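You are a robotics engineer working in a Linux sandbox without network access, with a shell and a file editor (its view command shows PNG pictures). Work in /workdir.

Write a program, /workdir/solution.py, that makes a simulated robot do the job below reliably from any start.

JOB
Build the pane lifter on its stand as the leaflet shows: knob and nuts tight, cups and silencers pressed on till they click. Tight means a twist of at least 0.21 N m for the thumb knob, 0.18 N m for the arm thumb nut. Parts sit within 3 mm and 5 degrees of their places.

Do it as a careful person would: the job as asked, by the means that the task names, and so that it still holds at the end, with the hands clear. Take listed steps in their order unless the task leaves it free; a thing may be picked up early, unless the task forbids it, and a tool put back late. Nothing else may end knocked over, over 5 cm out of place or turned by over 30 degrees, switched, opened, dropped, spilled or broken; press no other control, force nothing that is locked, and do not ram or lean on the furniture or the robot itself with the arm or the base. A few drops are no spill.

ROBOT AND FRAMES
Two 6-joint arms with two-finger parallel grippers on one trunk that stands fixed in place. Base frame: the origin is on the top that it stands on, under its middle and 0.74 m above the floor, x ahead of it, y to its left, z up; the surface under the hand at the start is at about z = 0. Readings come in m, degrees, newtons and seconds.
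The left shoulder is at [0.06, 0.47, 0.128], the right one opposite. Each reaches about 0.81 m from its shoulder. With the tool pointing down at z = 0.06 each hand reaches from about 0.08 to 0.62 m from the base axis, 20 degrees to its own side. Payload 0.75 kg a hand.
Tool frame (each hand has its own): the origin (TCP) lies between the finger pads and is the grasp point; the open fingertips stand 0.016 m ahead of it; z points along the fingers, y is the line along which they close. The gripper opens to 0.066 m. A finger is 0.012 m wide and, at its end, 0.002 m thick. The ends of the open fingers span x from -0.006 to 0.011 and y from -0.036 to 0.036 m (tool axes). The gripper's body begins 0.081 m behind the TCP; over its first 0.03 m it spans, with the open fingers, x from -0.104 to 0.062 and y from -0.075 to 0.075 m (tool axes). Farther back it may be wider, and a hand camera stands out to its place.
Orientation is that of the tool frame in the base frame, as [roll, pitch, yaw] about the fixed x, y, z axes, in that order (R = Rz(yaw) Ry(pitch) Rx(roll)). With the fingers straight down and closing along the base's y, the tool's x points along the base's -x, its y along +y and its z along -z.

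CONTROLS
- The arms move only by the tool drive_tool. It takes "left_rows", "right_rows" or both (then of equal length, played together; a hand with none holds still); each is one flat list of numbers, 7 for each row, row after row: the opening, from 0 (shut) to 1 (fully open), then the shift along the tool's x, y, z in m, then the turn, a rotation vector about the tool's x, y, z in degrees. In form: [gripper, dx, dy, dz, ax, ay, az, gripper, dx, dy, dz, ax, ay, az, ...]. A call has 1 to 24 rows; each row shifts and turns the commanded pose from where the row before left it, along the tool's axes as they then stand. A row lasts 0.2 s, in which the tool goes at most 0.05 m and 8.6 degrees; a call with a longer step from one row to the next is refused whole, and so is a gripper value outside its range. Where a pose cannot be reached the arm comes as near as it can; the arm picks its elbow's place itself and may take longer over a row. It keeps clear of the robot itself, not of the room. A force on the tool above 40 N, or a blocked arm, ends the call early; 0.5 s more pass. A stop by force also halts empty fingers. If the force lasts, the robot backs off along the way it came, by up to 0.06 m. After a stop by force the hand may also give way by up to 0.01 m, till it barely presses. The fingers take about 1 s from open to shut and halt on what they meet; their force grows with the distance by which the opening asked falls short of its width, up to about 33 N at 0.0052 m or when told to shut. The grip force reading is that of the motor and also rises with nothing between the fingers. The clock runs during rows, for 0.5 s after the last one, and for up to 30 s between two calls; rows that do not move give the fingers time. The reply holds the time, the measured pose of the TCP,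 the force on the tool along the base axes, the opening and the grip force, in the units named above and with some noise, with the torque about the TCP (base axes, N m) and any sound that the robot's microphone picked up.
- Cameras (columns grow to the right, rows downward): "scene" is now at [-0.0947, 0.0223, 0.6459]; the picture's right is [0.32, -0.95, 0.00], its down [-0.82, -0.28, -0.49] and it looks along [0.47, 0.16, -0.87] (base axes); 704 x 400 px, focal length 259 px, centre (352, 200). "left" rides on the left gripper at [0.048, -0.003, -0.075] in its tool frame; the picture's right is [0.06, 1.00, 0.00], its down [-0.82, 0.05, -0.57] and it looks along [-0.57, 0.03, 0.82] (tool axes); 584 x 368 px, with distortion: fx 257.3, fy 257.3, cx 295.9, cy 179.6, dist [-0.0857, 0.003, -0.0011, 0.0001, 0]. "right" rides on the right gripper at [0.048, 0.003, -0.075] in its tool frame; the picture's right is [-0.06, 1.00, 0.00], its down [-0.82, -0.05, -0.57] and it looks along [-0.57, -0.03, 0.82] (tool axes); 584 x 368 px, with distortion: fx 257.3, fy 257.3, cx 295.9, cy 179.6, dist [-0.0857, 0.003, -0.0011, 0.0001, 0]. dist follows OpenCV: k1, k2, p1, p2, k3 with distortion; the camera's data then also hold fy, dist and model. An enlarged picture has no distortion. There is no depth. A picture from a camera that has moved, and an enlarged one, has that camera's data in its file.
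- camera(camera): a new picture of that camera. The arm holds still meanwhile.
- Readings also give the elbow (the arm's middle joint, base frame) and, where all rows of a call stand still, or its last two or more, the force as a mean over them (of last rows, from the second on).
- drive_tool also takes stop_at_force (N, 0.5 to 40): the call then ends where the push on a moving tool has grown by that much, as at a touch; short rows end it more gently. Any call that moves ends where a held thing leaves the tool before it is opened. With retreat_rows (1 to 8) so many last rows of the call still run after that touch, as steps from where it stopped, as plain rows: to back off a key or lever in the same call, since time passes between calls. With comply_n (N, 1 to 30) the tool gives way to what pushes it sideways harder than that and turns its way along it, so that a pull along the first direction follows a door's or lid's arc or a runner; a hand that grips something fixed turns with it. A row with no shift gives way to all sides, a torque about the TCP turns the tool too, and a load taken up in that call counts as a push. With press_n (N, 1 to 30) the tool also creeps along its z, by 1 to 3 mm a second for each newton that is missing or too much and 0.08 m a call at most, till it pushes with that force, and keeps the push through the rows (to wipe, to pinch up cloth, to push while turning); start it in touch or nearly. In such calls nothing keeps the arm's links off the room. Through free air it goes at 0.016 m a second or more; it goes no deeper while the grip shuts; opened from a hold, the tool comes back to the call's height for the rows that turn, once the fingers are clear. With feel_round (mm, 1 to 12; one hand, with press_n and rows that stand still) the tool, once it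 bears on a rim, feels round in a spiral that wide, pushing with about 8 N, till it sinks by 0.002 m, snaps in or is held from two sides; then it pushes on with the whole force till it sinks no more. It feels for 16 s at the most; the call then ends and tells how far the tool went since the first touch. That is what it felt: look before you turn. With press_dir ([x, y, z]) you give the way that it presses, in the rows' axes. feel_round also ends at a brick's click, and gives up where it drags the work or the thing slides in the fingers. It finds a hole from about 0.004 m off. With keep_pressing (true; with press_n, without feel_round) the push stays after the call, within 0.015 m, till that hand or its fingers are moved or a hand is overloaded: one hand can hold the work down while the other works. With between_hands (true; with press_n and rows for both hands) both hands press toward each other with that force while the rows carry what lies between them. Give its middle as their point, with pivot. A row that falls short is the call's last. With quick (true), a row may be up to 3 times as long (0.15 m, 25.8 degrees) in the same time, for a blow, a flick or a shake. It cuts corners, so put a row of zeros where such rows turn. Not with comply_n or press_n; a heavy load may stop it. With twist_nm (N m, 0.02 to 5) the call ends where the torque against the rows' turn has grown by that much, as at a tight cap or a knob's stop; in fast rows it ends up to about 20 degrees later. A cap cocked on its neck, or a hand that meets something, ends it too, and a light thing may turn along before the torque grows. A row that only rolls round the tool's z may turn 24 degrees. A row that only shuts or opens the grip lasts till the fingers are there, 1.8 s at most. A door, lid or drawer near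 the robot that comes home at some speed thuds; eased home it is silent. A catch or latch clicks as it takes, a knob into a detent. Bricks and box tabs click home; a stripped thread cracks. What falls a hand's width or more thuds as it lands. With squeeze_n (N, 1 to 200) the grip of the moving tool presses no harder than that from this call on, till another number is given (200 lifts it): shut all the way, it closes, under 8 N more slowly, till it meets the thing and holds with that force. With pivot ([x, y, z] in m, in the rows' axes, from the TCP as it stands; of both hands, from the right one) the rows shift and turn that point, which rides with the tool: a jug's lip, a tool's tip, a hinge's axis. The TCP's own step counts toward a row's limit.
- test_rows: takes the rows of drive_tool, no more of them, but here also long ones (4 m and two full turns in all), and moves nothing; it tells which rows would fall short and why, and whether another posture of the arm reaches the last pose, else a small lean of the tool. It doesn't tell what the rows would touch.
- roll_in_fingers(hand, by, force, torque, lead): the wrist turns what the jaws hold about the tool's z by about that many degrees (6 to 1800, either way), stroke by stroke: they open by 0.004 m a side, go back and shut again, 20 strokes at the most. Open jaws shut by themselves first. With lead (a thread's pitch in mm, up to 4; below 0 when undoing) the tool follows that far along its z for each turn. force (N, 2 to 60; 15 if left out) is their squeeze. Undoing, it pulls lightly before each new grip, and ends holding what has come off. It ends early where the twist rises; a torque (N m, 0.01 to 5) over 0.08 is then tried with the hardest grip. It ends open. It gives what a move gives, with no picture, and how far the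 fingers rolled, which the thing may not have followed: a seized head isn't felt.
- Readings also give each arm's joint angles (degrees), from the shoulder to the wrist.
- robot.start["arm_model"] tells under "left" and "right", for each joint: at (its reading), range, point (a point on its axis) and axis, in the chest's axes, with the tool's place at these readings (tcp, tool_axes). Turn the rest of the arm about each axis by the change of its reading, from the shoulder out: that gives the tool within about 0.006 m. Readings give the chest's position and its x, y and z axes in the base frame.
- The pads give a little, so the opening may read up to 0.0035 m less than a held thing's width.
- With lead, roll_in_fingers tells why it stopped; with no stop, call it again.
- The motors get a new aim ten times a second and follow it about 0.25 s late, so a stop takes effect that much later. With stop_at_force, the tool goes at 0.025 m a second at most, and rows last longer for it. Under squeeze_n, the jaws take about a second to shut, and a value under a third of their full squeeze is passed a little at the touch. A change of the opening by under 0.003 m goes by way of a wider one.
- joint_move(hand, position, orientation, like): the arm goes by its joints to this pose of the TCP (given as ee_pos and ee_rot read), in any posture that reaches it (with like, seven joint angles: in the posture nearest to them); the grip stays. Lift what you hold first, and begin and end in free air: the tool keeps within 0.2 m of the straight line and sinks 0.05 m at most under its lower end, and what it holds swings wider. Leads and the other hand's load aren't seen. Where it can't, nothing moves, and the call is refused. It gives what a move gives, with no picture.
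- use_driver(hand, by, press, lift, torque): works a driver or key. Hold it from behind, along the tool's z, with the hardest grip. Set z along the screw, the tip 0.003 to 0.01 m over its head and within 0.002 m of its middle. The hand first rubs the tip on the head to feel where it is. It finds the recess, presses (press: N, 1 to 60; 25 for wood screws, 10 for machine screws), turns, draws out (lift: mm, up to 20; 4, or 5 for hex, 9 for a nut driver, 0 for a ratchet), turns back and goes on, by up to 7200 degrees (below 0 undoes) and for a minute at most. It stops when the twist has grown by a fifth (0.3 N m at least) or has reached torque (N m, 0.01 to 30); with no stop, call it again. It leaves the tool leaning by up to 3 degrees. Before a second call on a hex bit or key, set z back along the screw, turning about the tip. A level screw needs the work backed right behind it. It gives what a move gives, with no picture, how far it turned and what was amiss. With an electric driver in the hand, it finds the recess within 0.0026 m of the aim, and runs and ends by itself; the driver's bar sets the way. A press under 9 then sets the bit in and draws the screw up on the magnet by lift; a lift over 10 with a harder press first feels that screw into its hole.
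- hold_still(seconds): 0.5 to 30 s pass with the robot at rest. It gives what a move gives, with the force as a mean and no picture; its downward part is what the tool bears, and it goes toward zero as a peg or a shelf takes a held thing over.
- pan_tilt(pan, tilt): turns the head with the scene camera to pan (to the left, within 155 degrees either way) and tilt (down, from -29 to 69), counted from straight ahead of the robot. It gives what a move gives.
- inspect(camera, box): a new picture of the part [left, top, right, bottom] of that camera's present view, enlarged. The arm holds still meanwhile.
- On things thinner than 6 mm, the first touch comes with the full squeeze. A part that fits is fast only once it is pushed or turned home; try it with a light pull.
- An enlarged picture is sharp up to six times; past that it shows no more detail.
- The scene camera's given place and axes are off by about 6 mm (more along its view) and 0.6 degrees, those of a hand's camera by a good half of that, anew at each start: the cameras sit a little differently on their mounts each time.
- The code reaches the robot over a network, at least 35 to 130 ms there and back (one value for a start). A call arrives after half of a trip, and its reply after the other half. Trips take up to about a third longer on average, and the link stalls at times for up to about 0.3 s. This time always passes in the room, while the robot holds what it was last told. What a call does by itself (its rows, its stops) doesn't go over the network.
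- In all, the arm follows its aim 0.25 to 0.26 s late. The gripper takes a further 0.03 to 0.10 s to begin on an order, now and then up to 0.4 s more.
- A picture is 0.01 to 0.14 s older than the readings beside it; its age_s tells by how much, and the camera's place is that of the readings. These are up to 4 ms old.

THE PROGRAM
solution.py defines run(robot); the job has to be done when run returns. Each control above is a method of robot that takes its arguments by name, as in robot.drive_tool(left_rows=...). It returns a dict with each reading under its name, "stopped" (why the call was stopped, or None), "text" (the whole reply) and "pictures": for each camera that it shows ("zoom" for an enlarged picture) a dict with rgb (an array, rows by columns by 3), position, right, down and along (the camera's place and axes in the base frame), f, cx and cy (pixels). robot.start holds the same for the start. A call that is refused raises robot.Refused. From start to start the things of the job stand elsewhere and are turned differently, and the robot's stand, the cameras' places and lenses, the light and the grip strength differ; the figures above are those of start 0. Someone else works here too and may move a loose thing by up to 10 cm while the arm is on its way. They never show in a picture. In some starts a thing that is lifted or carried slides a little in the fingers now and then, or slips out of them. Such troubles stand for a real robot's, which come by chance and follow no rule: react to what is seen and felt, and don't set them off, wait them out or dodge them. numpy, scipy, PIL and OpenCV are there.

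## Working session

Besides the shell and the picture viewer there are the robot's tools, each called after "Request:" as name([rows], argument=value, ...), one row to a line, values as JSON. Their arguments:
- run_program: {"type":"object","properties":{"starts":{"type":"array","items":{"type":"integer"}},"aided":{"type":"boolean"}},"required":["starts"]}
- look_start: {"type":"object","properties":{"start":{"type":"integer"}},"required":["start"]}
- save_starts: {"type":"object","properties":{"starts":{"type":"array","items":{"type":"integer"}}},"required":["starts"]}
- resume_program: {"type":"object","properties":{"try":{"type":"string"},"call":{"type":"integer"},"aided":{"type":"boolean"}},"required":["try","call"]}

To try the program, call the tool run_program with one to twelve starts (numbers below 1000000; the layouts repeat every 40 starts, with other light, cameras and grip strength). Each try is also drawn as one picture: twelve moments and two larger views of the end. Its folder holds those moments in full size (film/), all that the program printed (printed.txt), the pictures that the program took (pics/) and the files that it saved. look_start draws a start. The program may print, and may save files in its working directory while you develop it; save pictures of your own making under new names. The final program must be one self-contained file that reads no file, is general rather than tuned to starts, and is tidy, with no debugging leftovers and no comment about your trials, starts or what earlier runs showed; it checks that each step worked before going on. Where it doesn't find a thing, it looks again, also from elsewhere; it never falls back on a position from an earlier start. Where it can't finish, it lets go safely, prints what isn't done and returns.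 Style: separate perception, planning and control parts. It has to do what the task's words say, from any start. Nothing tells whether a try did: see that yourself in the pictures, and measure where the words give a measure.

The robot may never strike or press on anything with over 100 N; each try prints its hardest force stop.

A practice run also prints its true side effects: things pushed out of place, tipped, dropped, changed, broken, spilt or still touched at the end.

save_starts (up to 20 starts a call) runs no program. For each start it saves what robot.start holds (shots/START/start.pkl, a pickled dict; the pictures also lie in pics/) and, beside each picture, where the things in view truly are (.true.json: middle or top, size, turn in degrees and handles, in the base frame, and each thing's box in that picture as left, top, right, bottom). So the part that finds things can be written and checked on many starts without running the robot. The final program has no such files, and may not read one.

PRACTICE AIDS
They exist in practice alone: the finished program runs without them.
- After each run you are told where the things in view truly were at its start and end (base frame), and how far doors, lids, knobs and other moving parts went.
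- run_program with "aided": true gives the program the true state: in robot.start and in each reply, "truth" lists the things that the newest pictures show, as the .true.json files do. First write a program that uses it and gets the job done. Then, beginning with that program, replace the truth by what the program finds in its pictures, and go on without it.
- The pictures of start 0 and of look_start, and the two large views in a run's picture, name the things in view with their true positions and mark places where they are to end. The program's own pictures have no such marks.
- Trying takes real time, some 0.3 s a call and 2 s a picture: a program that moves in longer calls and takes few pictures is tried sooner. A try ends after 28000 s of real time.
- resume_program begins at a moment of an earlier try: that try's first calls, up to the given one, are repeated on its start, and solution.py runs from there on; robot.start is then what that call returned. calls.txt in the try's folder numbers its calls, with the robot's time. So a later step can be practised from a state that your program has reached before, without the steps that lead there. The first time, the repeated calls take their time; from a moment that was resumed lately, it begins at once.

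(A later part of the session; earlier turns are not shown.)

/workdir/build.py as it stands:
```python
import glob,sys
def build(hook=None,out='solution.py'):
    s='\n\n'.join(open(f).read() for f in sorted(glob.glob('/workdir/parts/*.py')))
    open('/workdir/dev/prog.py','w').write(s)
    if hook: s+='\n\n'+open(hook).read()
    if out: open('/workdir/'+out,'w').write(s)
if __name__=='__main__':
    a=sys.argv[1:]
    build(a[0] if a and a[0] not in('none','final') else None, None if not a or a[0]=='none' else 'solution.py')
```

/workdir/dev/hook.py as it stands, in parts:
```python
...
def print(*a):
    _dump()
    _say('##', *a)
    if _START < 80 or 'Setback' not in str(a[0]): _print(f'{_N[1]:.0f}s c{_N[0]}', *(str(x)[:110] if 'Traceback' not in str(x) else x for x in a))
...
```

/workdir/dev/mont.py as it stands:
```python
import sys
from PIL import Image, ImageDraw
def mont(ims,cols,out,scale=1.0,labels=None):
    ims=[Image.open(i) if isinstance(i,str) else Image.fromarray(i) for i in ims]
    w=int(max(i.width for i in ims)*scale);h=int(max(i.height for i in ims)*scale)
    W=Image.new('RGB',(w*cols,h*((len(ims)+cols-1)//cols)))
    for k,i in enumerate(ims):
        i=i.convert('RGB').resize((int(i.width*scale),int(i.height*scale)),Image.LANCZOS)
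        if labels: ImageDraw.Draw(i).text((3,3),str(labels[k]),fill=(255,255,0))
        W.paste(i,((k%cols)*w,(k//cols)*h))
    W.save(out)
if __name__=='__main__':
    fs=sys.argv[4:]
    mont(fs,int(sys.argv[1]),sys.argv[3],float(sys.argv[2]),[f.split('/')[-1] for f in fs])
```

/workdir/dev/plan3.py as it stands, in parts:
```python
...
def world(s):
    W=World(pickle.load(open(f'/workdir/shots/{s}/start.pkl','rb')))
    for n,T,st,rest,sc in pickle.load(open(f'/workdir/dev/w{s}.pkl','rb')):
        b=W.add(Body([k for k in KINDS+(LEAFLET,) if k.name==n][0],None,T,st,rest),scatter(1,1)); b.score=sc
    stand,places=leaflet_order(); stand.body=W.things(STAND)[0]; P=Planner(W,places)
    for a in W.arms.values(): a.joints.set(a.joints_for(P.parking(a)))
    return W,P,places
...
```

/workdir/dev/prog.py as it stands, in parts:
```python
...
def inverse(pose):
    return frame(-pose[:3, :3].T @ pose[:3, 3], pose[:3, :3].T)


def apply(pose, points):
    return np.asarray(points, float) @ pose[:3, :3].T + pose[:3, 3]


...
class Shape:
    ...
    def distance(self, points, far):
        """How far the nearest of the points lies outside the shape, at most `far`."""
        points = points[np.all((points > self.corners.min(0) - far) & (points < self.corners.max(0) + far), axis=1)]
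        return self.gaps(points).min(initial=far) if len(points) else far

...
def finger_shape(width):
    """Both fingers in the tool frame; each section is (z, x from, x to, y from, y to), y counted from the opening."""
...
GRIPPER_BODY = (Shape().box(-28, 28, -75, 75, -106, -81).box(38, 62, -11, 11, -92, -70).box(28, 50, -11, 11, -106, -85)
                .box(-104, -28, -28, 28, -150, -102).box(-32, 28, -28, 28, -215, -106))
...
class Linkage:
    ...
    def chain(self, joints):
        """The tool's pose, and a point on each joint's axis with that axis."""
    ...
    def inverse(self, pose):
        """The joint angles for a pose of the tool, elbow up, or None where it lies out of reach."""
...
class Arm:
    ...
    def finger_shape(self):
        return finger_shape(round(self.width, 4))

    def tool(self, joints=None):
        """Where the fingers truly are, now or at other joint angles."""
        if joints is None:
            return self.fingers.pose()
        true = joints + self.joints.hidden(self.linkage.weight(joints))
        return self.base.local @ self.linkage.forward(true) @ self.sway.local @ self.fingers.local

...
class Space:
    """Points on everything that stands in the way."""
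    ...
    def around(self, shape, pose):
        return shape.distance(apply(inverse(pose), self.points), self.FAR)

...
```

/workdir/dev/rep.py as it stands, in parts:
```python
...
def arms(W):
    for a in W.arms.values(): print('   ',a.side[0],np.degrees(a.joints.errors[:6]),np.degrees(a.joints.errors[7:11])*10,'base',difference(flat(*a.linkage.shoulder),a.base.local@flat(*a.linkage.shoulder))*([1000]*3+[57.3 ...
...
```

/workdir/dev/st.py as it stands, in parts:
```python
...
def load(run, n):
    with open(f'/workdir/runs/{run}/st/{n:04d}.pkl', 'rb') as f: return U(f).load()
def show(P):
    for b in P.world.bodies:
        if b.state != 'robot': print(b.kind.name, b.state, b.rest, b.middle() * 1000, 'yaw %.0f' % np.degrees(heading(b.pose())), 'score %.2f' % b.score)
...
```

```bash
cd /workdir/dev; cat st.py; ls ../runs/040_start122/st | tail -5; cat ../parts/f_control.py
```

```text
import pickle, sys, os
sys.path.insert(0, '/workdir/dev')
import prog
from prog import *
np.set_printoptions(precision=1, suppress=True, linewidth=200)
class U(pickle.Unpickler):
    def persistent_load(s, pid):
        if pid[0] == 'kind':
            return next(v for v in vars(prog).values() if isinstance(v, Kind) and v.name == pid[1])
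        return getattr(prog, pid[1])
def load(run, n):
    with open(f'/workdir/runs/{run}/st/{n:04d}.pkl', 'rb') as f: return U(f).load()
def show(P):
    for b in P.world.bodies:
        if b.state != 'robot': print(b.kind.name, b.state, b.rest, b.middle() * 1000, 'yaw %.0f' % np.degrees(heading(b.pose())), 'score %.2f' % b.score)
def plan(P, path='/tmp/m.png', extra=()):
    im = np.full((900, 1300, 3), 255, np.uint8)
    for b in P.world.bodies:
        pts = apply(b.pose(), b.kind.skin)
        col = (0, 0, 255) if b.kind is CROSS_ARM else (255, 0, 0) if b.kind is EJECTOR else (0, 160, 160) if b.kind is SLEEVE else (0, 0, 0) if b.kind is CUP else (130, 130, 130)
        for x, y, z in pts: cv2.circle(im, (int(650 - y * 1000), int(800 - x * 1000)), 1, col, -1)
    for pts in extra:
        for x, y, z in pts: cv2.circle(im, (int(650 - y * 1000), int(800 - x * 1000)), 1, (0, 200, 0), -1)
    cv2.imwrite(path, im)
def calls(run):
    out = []
    with open(f'/workdir/runs/{run}/calls.pkl', 'rb') as f:
        while True:
            try: out.append(pickle.load(f))
            except EOFError: return out
import json, glob
def pic_of(run, n):
    """The picture taken by call n."""
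    C = calls(run); r = next(c for c in C if c[0] == n)
    idx = sum(1 for c in C if c[1] in ('camera', 'inspect') and c[0] <= n)
    cam = r[2]['camera'] if r[1] == 'camera' else 'zoom'
    fs = sorted(glob.glob(f'/workdir/runs/{run}/pics/*.png'))
    return fs, idx, cam
def raw(f):
    c = json.load(open(f[:-4] + '.json')); c = {k: (np.array(v) if isinstance(v, list) else v) for k, v in c.items()}
    c['rgb'] = cv2.imread(f)[..., ::-1].copy(); return c
def views(run):
    fs = sorted(glob.glob(f'/workdir/runs/{run}/pics/*.png'), key=lambda f: int(os.path.basename(f).split('_')[0]))[3:]
    ns = [c[0] for c in calls(run) if c[1] in ('camera', 'inspect')]
    assert len(fs) == len(ns), (len(fs), len(ns))
    return dict(zip(ns, fs))
0149.pkl
0180.pkl
0183.pkl
0186.pkl
0189.pkl
# ======================================================================================
# Control
# ======================================================================================

class Setback(Exception):
    """A step did not go as planned and has to be tried anew."""


class Link:
    """The way to the robot. Every reply brings what is known of the arms up to date."""

    def __init__(self, robot, world):
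        self.robot, self.world = robot, world
        self.has_clicked = False     # whether a part was heard to snap on, and has not popped off since

    def call(self, control, **arguments):
        try:
            reply = getattr(self.robot, control)(**arguments)
        except self.robot.Refused as refusal:
            raise Setback(f"{control} was refused: {refusal}") from refusal
        for sound in re.findall("snap|click|pop", str(reply.get("heard"))):
            self.has_clicked = sound != "pop"
        return reply

    def move(self, control, **arguments):
        reply = self.call(control, **arguments)
        for arm in self.world.arms.values():
            arm.take(reply)
        return reply

    def picture(self, camera, box=None):
        if box is None:
            return View(self.call("camera", camera=camera)["pictures"][camera])
        return View(self.call("inspect", camera=camera, box=[int(edge) for edge in box])["pictures"]["zoom"])


class Hand:
    """Moves one arm. Its joints sag and stick, so each is aimed past its goal by what it will stay behind."""

    SAG = np.radians([0, -0.162, -0.137, 0, -0.3, 0])              # per N m of weight
    PLAY = np.radians([0.15, 0.15, 0.22, 0.1, 0.13, 0.17])
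    PLAY_PER_LOAD = np.radians([0, 0.095, 0.055, 0, 0.05, 0])
    ROLL_STIFFNESS = 0.15 / DEGREE                                 # N m per radian that the roll joint stays behind
    STRIDE, SWING, SPIN = 40 * MM, 8 * DEGREE, 23 * DEGREE         # the most that one row shifts, turns and rolls

    def __init__(self, link, arm):
        self.link, self.arm, self.linkage = link, arm, arm.linkage
        self.aim = arm.readings.copy()
        self.aim_is_known = False
        self.opening = min(arm.width, FULL_OPENING)

    def lead(self, joints, ways):
        """The aim that brings the joints there, each coming the given way (from -1 to 1; 0 leaves it at ease)."""
        load = self.linkage.weight(joints) + self.linkage.pushing(joints, self.arm.held.kind.weight if self.arm.held else 0)
        return joints + self.SAG * load + ways * (self.PLAY + self.PLAY_PER_LOAD * np.abs(load))

    def checked(self, reply):
        if reply["stopped"]:
            self.aim, self.aim_is_known = self.arm.readings.copy(), False
            raise Setback(f"the {self.arm.side} arm was stopped: {reply['stopped']}")

    def set_aim(self, aim):
        pose = self.linkage.forward(aim)
        reply = self.link.move("joint_move", hand=self.arm.side, position=pose[:3, 3].tolist(),
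                               orientation=Rotation.from_matrix(pose[:3, :3]).as_euler("xyz", degrees=True).tolist(),
                               like=self.linkage.to_readings(aim))
        self.aim, self.aim_is_known = aim, True
        self.checked(reply)

    def relax(self, push=0.0):
        """Aims at where the arm stands, so that it presses on nothing, or else down with so many newtons."""
        self.set_aim(self.lead(self.arm.readings, 0) - self.SAG * self.linkage.pushing(self.arm.readings, push))

    def drive(self, steps, **options):
        rows = [[self.opening / FULL_OPENING, *step[:3], *np.degrees(step[3:])] for step in steps]
        for first in range(0, len(rows), 24):
            numbers = np.ravel(rows[first:first + 24]).tolist()
            self.checked(self.link.move("drive_tool", **{self.arm.side + "_rows": numbers}, **options))

    def set_opening(self, opening):
        self.opening = min(opening, FULL_OPENING)
        self.drive([np.zeros(6)])

    def follow(self, route):
        """Goes along a route of joint angles, a list of legs, and halts briefly between the legs."""
        if not self.aim_is_known:
            self.relax()
        steps, joints, pose = [], self.arm.readings, self.linkage.forward(self.aim)
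        aim, ways = self.aim, np.zeros(6)
        for leg in route:
            for goal in leg:
                ways = np.clip(ways + (goal - joints) / (0.3 * DEGREE), -1, 1)
                joints, aim = goal, self.lead(goal, ways)
                end = self.linkage.forward(aim)
                step = difference(pose, end)
                count = math.ceil(max(np.linalg.norm(step[:3]) / self.STRIDE, np.linalg.norm(step[3:]) / self.SWING))
                for left in range(count, 0, -1):
                    steps.append(difference(pose, end) / left)
                    pose = pose @ nudge(steps[-1])
            steps.append(np.zeros(6))
        self.drive(steps[:-1])
        self.aim = aim
        if np.abs(self.arm.readings - joints).max() > 5 * DEGREE:
            self.aim, self.aim_is_known = self.arm.readings.copy(), False
            raise Setback(f"the {self.arm.side} arm fell short of its route")

    def step(self, tool, push=0.0):
        """One short move toward a pose of the fingers, pushing down with so many newtons. Returns what is left."""
        goal = self.arm.joints_for(tool)
        if not self.linkage.allows(goal):
            raise Setback(f"the {self.arm.side} arm cannot reach its goal")
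        change, at_ease = goal - self.arm.readings, self.lead(goal, 0)
        resting = np.clip((self.aim + change - at_ease) / (self.lead(goal, 1) - at_ease), -0.6, 0.6)
        aim = self.lead(goal, np.where(np.abs(change) > 0.03 * DEGREE, np.sign(change), resting))
        self.set_aim(aim - self.SAG * self.linkage.pushing(goal, push))
        return tool[:3, 3] - self.arm.tool()[:3, 3]

    def reach(self, tool, aside=0.5 * MM, height=1.2 * MM, tries=4):
        """Brings the fingers to a pose nearby."""
        for _ in range(tries):
            left = self.step(tool)
            if np.hypot(*left[:2]) < aside and abs(left[2]) < height:
                break

    def rub(self, radius):
        """Swings the hand about the wrist, so that the fingertips go round a spiral and come back to its middle."""
        wrist = frame(-UP * self.linkage.hand)
        poses = [np.eye(4)]
        for index, size in enumerate(np.r_[np.linspace(0.3, 1, 21), 0.6, 0.3, 0]):
            swing = size * radius / self.linkage.hand * about_z(index * 50 * DEGREE)[:, 0]
            poses.append(wrist @ frame(axes=turn(swing + UP * size * math.sin(index / 1.7) * DEGREE)) @ inverse(wrist))
        self.drive([difference(start, end) for start, end in zip(poses, poses[1:])])

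    def roll(self, angle, twist=None):
        """Turns the last joint alone to an angle. Returns False where a twist (N m) ended that early."""
        if not self.aim_is_known:
            self.relax()
        change = angle - self.aim[5]
        count = max(math.ceil(abs(change) / self.SPIN), 1)
        try:
            self.drive([np.r_[np.zeros(5), change / count]] * count, **({"twist_nm": twist} if twist else {}))
        except Setback as setback:
            if twist and "torque" in str(setback):
                return False
            raise
        self.aim = np.r_[self.aim[:5], angle]
        return True

    def twist(self):
        """The torque with which the last joint turns what the fingers hold."""
        return (self.aim[5] - self.arm.readings[5] - self.PLAY[5]) * self.ROLL_STIFFNESS
```

```bash
cd /workdir; python3 build.py none; cd dev; cat > t1.py <<'E'
from st import *
P = load('040_start122', 180)
print(type(P))
arm = P.world.arms['left']
T = arm.tool(); print(T[:3,3]*1000, T[:3,:3].round(2), np.degrees(arm.readings), arm.width)
sp = Space(P.world)
j = arm.readings
def parts(arm, joints, tool, opening):
    shoulder, _, elbow, wrist = arm.linkage.chain(joints)[1][:4]
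    return dict(f=sp.around(finger_shape(opening), tool), b=sp.around(GRIPPER_BODY, tool), z=apply(tool, GRIPPER_BODY.corners)[:, 2].min(),
       rob=GRIPPER_BODY.distance(apply(inverse(tool), sp.robot), sp.FAR + sp.SHY) - sp.SHY, wr=np.hypot(*(wrist - shoulder)[:2]) - 0.135)
print({k: round(v*1000,1) for k,v in parts(arm, j, T, round(arm.width,3)).items()})
for n in (183,186,189):
    P = load('040_start122', n); arm = P.world.arms['left']; sp = Space(P.world); T = arm.tool()
    print(n, T[:3,3]*1000, {k: round(v*1000,1) for k,v in parts(arm, arm.readings, T, round(arm.width,3)).items()})
show(P)
E
OMP_NUM_THREADS=1 python3 t1.py
```

```text
<class 'prog.Planner'>
[ 53.1 220.9  62. ] [[ 0.9  0.3  0.3]
 [ 0.5 -0.6 -0.7]
 [-0.   0.8 -0.7]] [-124.5  -20.2  162.4   79.    42.3  -38.2] 0.028
{'f': 30.0, 'b': np.float64(30.0), 'z': np.float64(58.0), 'rob': np.float64(12.6), 'wr': np.float64(1.3)}
183 [ 53.7 224.8 108.1] {'f': 30.0, 'b': np.float64(30.0), 'z': np.float64(105.3), 'rob': np.float64(21.1), 'wr': np.float64(-1.2)}
186 [ 53.7 224.7 153.3] {'f': 30.0, 'b': np.float64(30.0), 'z': np.float64(150.7), 'rob': np.float64(17.9), 'wr': np.float64(-0.9)}
189 [ 53.8 225.3 199.8] {'f': 30.0, 'b': 30.0, 'z': np.float64(197.8), 'rob': np.float64(30.0), 'wr': np.float64(-1.0)}
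leaflet fixed upright [625.5  83.1 135.9] yaw -1 score 1.00
stand fixed upright [360.8 128.5   3.7] yaw 0 score 1.46
cross arm loose upright [270.1 511.    5.8] yaw 83 score 1.43
main beam mounted upright [361.5 127.7  57.1] yaw 90 score 1.57
cross arm loose upright [389.4 488.8   5.8] yaw 175 score 1.52
sleeve loose upright [201.1 172.8  12. ] yaw -140 score 1.67
suction cup loose upright [321.  359.9  21.1] yaw 0 score 1.67
suction cup loose upright [237.4  -3.1  21.2] yaw 148 score 1.58
sleeve loose upright [ 438.4 -127.2   11.9] yaw 156 score 1.68
sleeve loose upright [329.9 -36.4  12. ] yaw -170 score 1.61
thumb knob loose upright [ 569.8 -280.4   13.1] yaw 150 score 1.59
silencer loose upright [ 492.6 -310.8   19.9] yaw 156 score 1.54
suction cup loose upright [ 477.  -198.2   21.2] yaw 161 score 1.53
holder fixed upright [ 431.9 -265.9    6. ] yaw 90 score 1.50
silencer loose upright [360.8 -89.4  20. ] yaw -178 score 1.41
thumb nut loose upright [487.3 -18.7  11.4] yaw -166 score 1.40
thumb nut loose upright [ 258.8 -304.3   11.4] yaw 175 score 1.37
sleeve loose upright [ 113.3 -203.1   11.9] yaw 138 score 1.66
suction cup loose lying [339.1 -15.5  16.3] yaw 145 score 1.12
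```

```bash
cd /workdir/dev; ./ev 040_start139 0 | cut -c1-3500; echo; echo; ./ev 040_start137 0 | tr ';' '\n' | tail -40 | paste -sd';'
```

```text
c6 add leaflet upright [666 -21];c6 add stand upright [363 23];c6 add cross arm upright [414 235];c6 add main beam upright [206 184 ];c6 add ejector upright [454 365 ];c7 add cross arm upright [513 74];c8 add sleeve upright [462 -51];c8 add sleeve upright [ 448 -177];c8 add sleeve upright [228 -23 ];c8 add cup upright [ 499 -312];c8 add cup upright [ 430 -263];c8 add cup upright [ 392 -130];c8 add sil upright [ 371 -201];c8 add sil upright [ 315 -232];c8 add knob upright [ 290 -139];c8 add nut upright [540 -71];c8 add nut upright [ 492 -145];c9 add sleeve upright [ 511 -444];c9 add holder upright [ 435 -372];c9 add cup upright [ 315 -334];c37 PICK sleeve upright right [461 -41 11] lean 15;c49 PUT upright [ 220 -240] lean 15;c65 PICK main beam upright left [203 194 5] lean 0;c77 MOUNT main beam left [360 33 50];c116 DONE main beam aside 0 h 0 ang 0.3;c116 PICK ejector upright left [453 374 10] lean 0;c129 MOUNT ejector left [360 33 62];c130 INJECT ejector row 3;c131 ## the left arm was stopped: the held thing left the tool;c132 forget ejector held [470 313 81];c135 add ejector upright [429 376];c135 PICK ejector upright left [429 376 10] lean 0;c146 MOUNT ejector left [360 33 62];c147 INJECT ejector row 0;c148 ## the left arm was stopped: the held thing left the tool;c149 forget ejector held [439 338 89];c156 add ejector upright [465 327];c162 PICK ejector upright left [467 329 11 ] lean 0;c173 MOUNT ejector left [360 33 62];c174 INJECT ejector row 9;c175 ## the left arm was stopped: the held thing left the tool;c176 forget ejector held [358 264 99];c183 add ejector upright [375 276 ];c187 forget cross arm loose [409 244 5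];c189 PICK ejector upright left [377 277 11 ] lean 0;c201 MOUNT ejector left [360 33 62];c234 DONE ejector aside 0 h -0 ang 0.4;c234 PICK knob upright right [ 288 -129 13 ] lean 0;c245 PUT upright [140 -40] lean 0;c262 PICK knob upright left [139 -38 13 ] lean 0;c276 MOUNT knob left [360 33 84];c277 INJECT knob row 1;c278 ## the left arm was stopped: the held thing left the tool;c279 forget knob held [169 -37 78];c286 add cross arm upright [413 238];c290 add knob upright [48 51];c292 PICK knob upright left [48 51 13 ] lean 30;c302 PUT upright [220 240] lean 30;c321 PICK knob upright left [220 239 12] lean 0;c324 forget knob loose [220 239 12];c324 add knob inverted [221 239];c324 ## the knob is not as it was seen;c327 PICK knob inverted left [221 239 5] lean 45;c333 forget knob loose [221 239 5];c333 add sil upright [225 241];c333 ## the knob is not as it was seen;c457 ## Stopping: no part was found for the knob;c459 ## Not done: knob, left cross arm, right cross arm, left nut, right nut, left sil, ri


c861 INJECT sleeve row 7;c862 ## the left arm was stopped: the held thing left the tool;c863 forget sleeve held [230 -61 166];c873 add sleeve lying [ 37 -111];c874 PICK sleeve upright left [ 282 -125 11] lean 15;c889 MOUNT far left sleeve left [370 175 78];c890 INJECT sleeve row 7;c891 ## the left arm was stopped: the held thing left the tool;c892 forget sleeve held [ 275 -112 163];c894 add sleeve upright [ 275 -115];c894 PICK sleeve upright left [ 275 -115 11] lean 15;c906 MOUNT far left sleeve left [370 175 78];c935 DONE far left sleeve aside 0 h 0 ang 0.2;c935 PICK sleeve upright right [ 424 -336 11] lean 0;c946 PUT upright [120 -40] lean 0;c961 PICK sleeve upright left [120 -39 11] lean 0;c973 MOUNT near left sleeve left [250 175 78 ];c974 INJECT sleeve row 5;c975 ##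 the left arm was stopped: the held thing left the tool;c976 forget sleeve held [157 -0 92];c988 PICK sleeve upright right [ 436 -123 11] lean 0;c998 PUT upright [120 -40] lean 0;c999 INJECT sleeve row 0;c1000 ## the right arm was stopped: the held thing left the tool;c1001 forget sleeve held [ 409 -151 80];c1009 add sleeve lying [ 515 -200];c1013 PICK sleeve lying right [ 515 -200 8] lean 45;c1025 MOUNT near left sleeve right [250 175 77];c1080 DONE near left sleeve aside 0 h 1 ang 0.6;c1080 PICK sleeve lying right [ 37 -111 8] lean 45 [-0 -0 0];c1091 PUT upright [ 220 -240] lean 45;c1092 INJECT sleeve row 7;c1093 ## the right arm was stopped: the held thing left the tool;c1094 forget sleeve held [ 10 -129 239 ];c1096 add sleeve lying [110 26];c1096 PICK sleeve lying right [110 26 8] lean 45;c1107 MOUNT far right sleeve right [371 -19 77];c1138 DONE far right sleeve aside 0 h 0 ang 1.2;c1259 ## Stopping: no part was found for the near right sleeve;c1261 ## Not done: near right sleeve, far left cup, near left cup, far right cup, near rig
```

```bash
cd /workdir/dev; cat ../parts/d_world.py | sed -n 215,402p
```

```text
                arm.joints.set(arm.linkage.inverse(pose))
                self.estimate.update(arm.fingers, self.origin, Match(pose, information))
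            arm.joints.set(readings)

    def add(self, body, covariance):
        self.bodies.append(body)
        return self.estimate.add(body, covariance)

    def forget(self, body):
        for child in [other for other in self.bodies if other.parent is body]:
            self.forget(child)
        for arm in self.arms.values():
            arm.held = None if arm.held is body else arm.held
        self.bodies.remove(body)
        self.estimate.remove(body)

    def move(self, body, parent, local, state, covariance):
        """Puts a body on another parent; what was known of its place no longer counts."""
        body.parent, body.local, body.state = parent, local, state
        self.estimate.loosen(body, covariance, keep=0.0)
        for arm in self.arms.values():
            arm.held = body if parent is arm.fingers else None if arm.held is body else arm.held

    def unsettle(self, body):
        """Allows that a loose thing has been pushed a little, or lies askew."""
        self.estimate.loosen(body, scatter(4, 7, body.kind.middle))
        body.detail = 0.0

    def let_slide(self, body, spread):
        """Allows that a held part has slid and swung a little between the fingers."""
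        self.estimate.loosen(body, spread ** 2 * body.grip.scatter((1.5, 0.1, 1.5), (0.3, 1 if body.kind.is_round else 3, 0.1)))

    def refind(self, view, arm):
        """Seeks a held part afar if it does not fit well where it was. A round part's tilt hardly shows, so its old
        pose is kept unless the new one fits much better."""
        body, camera = arm.held, self.aim(view.given_pose, arm)
        matcher = Matcher(view, body.kind.shape, self.screens(arm, [body]))
        near = matcher.fit(*self.estimate.expect(body, camera)[:2])
        quality = near.quality if near else 0
        if quality > 0.85:
            return
        to_camera, point = inverse(camera.pose()) @ arm.tool(), apply(body.local, body.grip.point)
        covariance = body.grip.scatter((4, 0.3, 3), (0.8, 4, 0.4))
        slides = [0] if body.kind.is_round else [0, -16 * MM, 16 * MM]
        poses = [to_camera @ turned(shifted(body.local, body.local[:3, 0] * slide), about_y(swing * DEGREE), point)
                 for slide in slides for swing in range(-36, 37, 9)]
        for kept in (5, 2, 1):
            matches = sorted(filter(None, (matcher.fit(pose, covariance) for pose in poses)), key=lambda one: -one.quality)
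            poses, best = [match.pose for match in matches[:kept]], next(iter(matches), None)
        lead = 0.08 + 0.35 * (1 - quality) if body.kind.is_round else 0.04
        if best and best.quality > max(quality + lead, self.VERY_GOOD):
            self.move(body, arm.fingers, inverse(to_camera) @ best.pose, "held", covariance / 4)

    def things(self, kind=None, state=None):
        return [body for body in self.bodies if kind in (None, body.kind) and state in (None, body.state)]

    def is_complete(self):
        return all(len(self.things(kind)) >= kind.count for kind in KINDS)

    def within_reach(self, point):
        spans = [np.linalg.norm(point[:2] - arm.linkage.shoulder[:2]) for arm in self.arms.values()]
        return min(spans) < 0.74 and point[0] > -0.2

    def aim(self, given_pose, arm):
        """The camera node for a picture of an arm's camera, or of the scene camera."""
        if arm is not None:
            arm.aim(given_pose)
            return arm.camera
        self.head.local = given_pose
        self.estimate.loosen(self.head, self.estimate.priors[self.head], keep=0.0)
        return self.scene

    def screens(self, arm, without=()):
        """What may hide anything from the camera of an arm, or from the scene camera, as (shape, pose, margin)."""
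        to_camera = inverse((arm.camera if arm else self.scene).pose())
        screens = [(arm.finger_shape(), to_camera @ arm.tool(), 0.8 * MM)] if arm else []
        return screens + [(body.kind.shape, to_camera @ body.pose(), 1.0 * MM if body.state == "held" else -0.4 * MM)
                          for body in self.bodies if body not in without]

    def observe(self, view, arm=None):
        """Corrects the estimate by a picture. Returns the match of each body that it shows."""
        camera = self.aim(view.given_pose, arm)
        found = {}
        if arm and arm.held is None and arm.width > 25 * MM:
            match = Matcher(view, arm.finger_shape()).fit(*self.estimate.expect(arm.fingers, camera)[:2])
            if match and match.quality > 0.6:
                self.estimate.update(arm.fingers, camera, match)
                found[arm.fingers] = match
        if arm and self.history is not None:
            self.lock_on(view, arm)
        for body in self.in_sight(view, arm, camera):
            matcher = Matcher(view, body.kind.shape, self.screens(arm, [body]))
            expected, covariance, _ = self.estimate.expect(body, camera)
            match = matcher.fit(expected, covariance)
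            if self.is_shown(matcher, body, match):
                found[body] = match if arm else match.bearing()
                self.estimate.update(body, camera, found[body])
            elif body.state == "loose" and self.is_gone(matcher, body.kind, match, expected, covariance):
                self.forget(body)
        if self.history is not None:
            self.history.append((view.given_pose, arm, arm and arm.readings, found))
        return found

    def lock_on(self, view, arm):
        """Lays all things on a picture at once, for as long as the hand's camera is known only roughly."""
        bodies = self.in_sight(view, arm, arm.camera)
        if len(bodies) < 2:
            return
        group = Group([(body.kind.shape, inverse(bodies[0].pose()) @ body.pose()) for body in bodies])
        matcher = Matcher(view, group, self.screens(arm, bodies))
        match = matcher.fit(*self.estimate.expect(bodies[0], arm.camera)[:2])
        if match and match.quality > 0.3:
            self.estimate.update(bodies[0], arm.camera, Match(match.pose, np.linalg.inv(scatter(3, 1))))

    def in_sight(self, view, arm, camera):
        """The bodies that are worth a fit, those that fill most of the picture first."""
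        to_camera, sizes = inverse(camera.pose()), {}
        for body in self.bodies:
            points = apply(to_camera @ body.pose(), body.kind.core)
            size = body.kind.radius * view.focal / np.linalg.norm(points.mean(0)) * view.contains(points).mean()
            if body.state == "held":
                size = 1000 * (arm is not None and body is arm.held)
            if body.state != "robot" and body.kind is not LEAFLET and size > 7:
                sizes[body] = size
        return sorted(sizes, key=lambda body: -sizes[body])

    def is_shown(self, matcher, body, match):
        """Whether a match holds. The fewer edges it has found, the more of the body's colour has to show."""
        if match is None or match.quality < (self.GOOD if self.history is None else self.VERY_GOOD):
            return False
        share = matcher.share(matcher.view.colours[body.kind.colour], match.pose, body.kind.core)
        return body.state == "held" or share is None or share > min(4 * (0.75 - match.quality), 0.4)

    def is_gone(self, matcher, kind, match, expected, covariance):
        """Whether the picture plainly shows bare table where a thing should be."""
        large = kind.radius * matcher.view.focal > 11 * np.linalg.norm(expected[:3, 3])
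        known = np.trace(covariance[:2, :2]) < (kind.radius / 2) ** 2
        bare = (matcher.share(matcher.view.table, expected, kind.core) or 0) > 0.8
        return large and known and bare and match is not None and match.quality < 0.3

    def discover(self, view, arm=None, kinds=KINDS):
        """Adds the things that an observed picture newly shows, and names anew the small ones that it shows better."""
        camera = arm.camera if arm else self.scene

        def detail(point):
            return view.focal / np.linalg.norm(point - camera.pose()[:3, 3])

        def is_closer(body):
            return (body.kind.is_round or body.rest != "upright") and detail(body.middle()) > 1.25 * body.detail

        doubtful = [body for body in self.things(state="loose") if body.score < Finder.SURE or is_closer(body)]
        complete = [kind for kind in KINDS if 0 < kind.count <= len(set(self.things(kind)) - set(doubtful))]
        finder = Finder(view, camera.pose(), self.screens(arm, doubtful), complete)
        kinds = [kind for kind in kinds if kind.count or not self.things(kind)]
        for sighting in filter(None, [finder.find_leaflet()] if kinds == [LEAFLET] else finder.find(kinds, self.within_reach)):
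            kind, body = sighting.kind, None
            middle = apply(sighting.pose, kind.middle)
            rivals = [other for other in doubtful if other in self.bodies and sighting.covers(other)]
            if any(other.detail > 1.15 * detail(middle) or other.score > sighting.score and not is_closer(other)
                   for other in rivals):
                continue
            for other in rivals:
                if sighting.shows(other):
                    body = other
                else:
                    self.forget(other)
            if body is None:
                body = Body(kind, None, sighting.pose, "loose" if kind.count else "fixed", sighting.rest)
                self.add(body, table_scatter(kind.rests[body.rest], *self.ON_TABLE))
                match = sighting.match if arm else sighting.match.bearing()
                self.estimate.update(body, camera, match)
                if self.history is not None:
                    self.history[-1][3][body] = match
            body.score, body.detail = sighting.score, detail(middle)

    def settle(self):
        """Goes through the first pictures again, now that the arms' large errors are known."""
        for _ in range(2):
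            self.estimate.restart()
            self.anchor()
            for given_pose, arm, readings, found in self.history:
                if arm:
                    arm.joints.set(readings)
                camera = self.aim(given_pose, arm)
                for body, match in found.items():
                    if body in self.estimate.spans:
                        self.estimate.update(body, camera, match)
        self.history = None
```

```bash
cd /workdir/dev; ./lg 040_start139 290 336 170; cat fnd.py; ls ../runs/040_start139/st; cat crop.py
```

```text
c290  add thumb knob upright [48.9 51.9]
c292 PICK thumb knob upright left [48.9 51.8 13. ] lean 30  cpu 68
c294  look l F1.00 kno0.81 
c298  look l F1.00 kno0.60 
c299  reach 0.5/0.3
c302 PUT upright  [220. 240.] lean 30
c306  look l kno*1.00 held [-2.3 -0.  16.7] -30.3 rx0.0 w30.4
c307  look l kno*1.00 held [-2.4 -0.  16.8] -30.6 rx0.0 w30.4
c310  reach 1.3/0.3 0.4/-0.5
c317  lower 7.0 -> -6.0: 1.2/-0.5 0.9/-0.2 0.4/0.2 0.2/-0.5 0.3/0.0 0.3/-0.1 0.3/-0.3  F [0.1, -1.8, 5.3]
c321  look l F1.00 kno0.69 
c321 PICK thumb knob upright left [220.6 239.5  12.9] lean 0  cpu 75
c324  look l F1.00 arm0.83 arm0.96 kno0.54 
c324  forget thumb knob loose [220.4 239.5  12.9]
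c324  add thumb knob inverted [221.7 239.6]
c324 ## Setback: the thumb knob is not as it was seen
c327  look l F1.00 arm0.74 arm0.85 kno0.68 
c327 PICK thumb knob inverted left [221.8 239.5   5.6] lean 45  cpu 81
c329  look l F1.00 kno0.79 
c333  look l F1.00 kno0.73 
c333  forget thumb knob loose [221.7 239.5   5.6]
c333  add silencer upright [225.  241.4]
c333 ## Setback: the thumb knob is not as it was seen
c336  look l F1.00 sil0.90 sta1.00 
"""fnd.py run dump from to x y: what the finder makes of the patch at x y in each picture"""
from ds import *
run, dump, a, b = sys.argv[1], int(sys.argv[2]), int(sys.argv[3]), int(sys.argv[4]); spot = np.array([float(sys.argv[5]), float(sys.argv[6]), 10]) * MM
P = load(run, dump); W = P.world; V = allviews(run); ims = []; labs = []
for o in [o for o in W.things(state='loose') if np.linalg.norm(o.middle() - spot) < 0.03]: W.forget(o)
old = Finder.confirm; seen = []
def confirm(s, g, *a):
    ov = g.score; r = old(s, g, *a); seen.append('%s/%s o%.2f q%.2f s%.2f' % (g.kind.name[-3:], g.rest[:3], ov, r.match.quality if r.match else 0, r.score)); return r
Finder.confirm = confirm
for n, f in V.items():
    if not a <= n <= b: continue
    v = View(raw(f)); arm = W.arms['left'] if 'left' in f else W.arms['right'] if 'right' in f else None
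    if arm:
        j = arm.linkage.inverse(v.given_pose @ inverse(arm.mount))
        if j is None: continue
        arm.joints.set(j); arm.width = 0.066
    cam = W.aim(v.given_pose, arm); p = apply(inverse(cam.pose()), spot[None])
    if not v.contains(p, 10)[0]: continue
    seen.clear(); F = Finder(v, cam.pose(), W.screens(arm), [k for k in KINDS if 0 < k.count <= len(W.things(k))])
    r = F.find([k for k in KINDS if k.count], lambda x: np.linalg.norm(x - spot) < 0.03)
    print(n, os.path.basename(f), 'px/mm %.1f' % (v.focal / np.linalg.norm(p) * MM), [(s.kind.name, s.rest, round(s.score, 2)) for s in r], sorted(set(seen), key=lambda s: s[-4:])[::-1][:4])
    u = v.project(p)[0]; h = v.focal / np.linalg.norm(p) * 0.035; M = np.array([[100 / h, 0, 100 - u[0] * 100 / h], [0, 100 / h, 100 - u[1] * 100 / h]])
    ims.append(np.vstack([cv2.warpAffine(v.rgb, M, (200, 200), flags=cv2.INTER_CUBIC), cv2.warpAffine(np.dstack([v.colours['neutral'] * 255, F.taken * 255, v.table * 120]).astype(np.uint8), M, (200, 200))])); labs.append(str(n))
from mont import mont
if ims: mont(ims[:14], 7, '/tmp/m.png', 1, labs[:14])
0131.pkl
0148.pkl
0175.pkl
0278.pkl
0324.pkl
0333.pkl
0457.pkl
0459.pkl
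import sys; sys.path.insert(0,'/workdir/dev')
from PIL import Image
import numpy as np
from mont import mont
# crop.py cols scale x0 y0 x1 y1 files
c=int(sys.argv[1]); s=float(sys.argv[2]); b=tuple(map(int,sys.argv[3:7])); fs=sys.argv[7:]
mont([np.array(Image.open(f).convert('RGB').crop(b)) for f in fs],c,'/tmp/m.png',s,['/'.join(f.split('/')[-3::2]) for f in fs])
```

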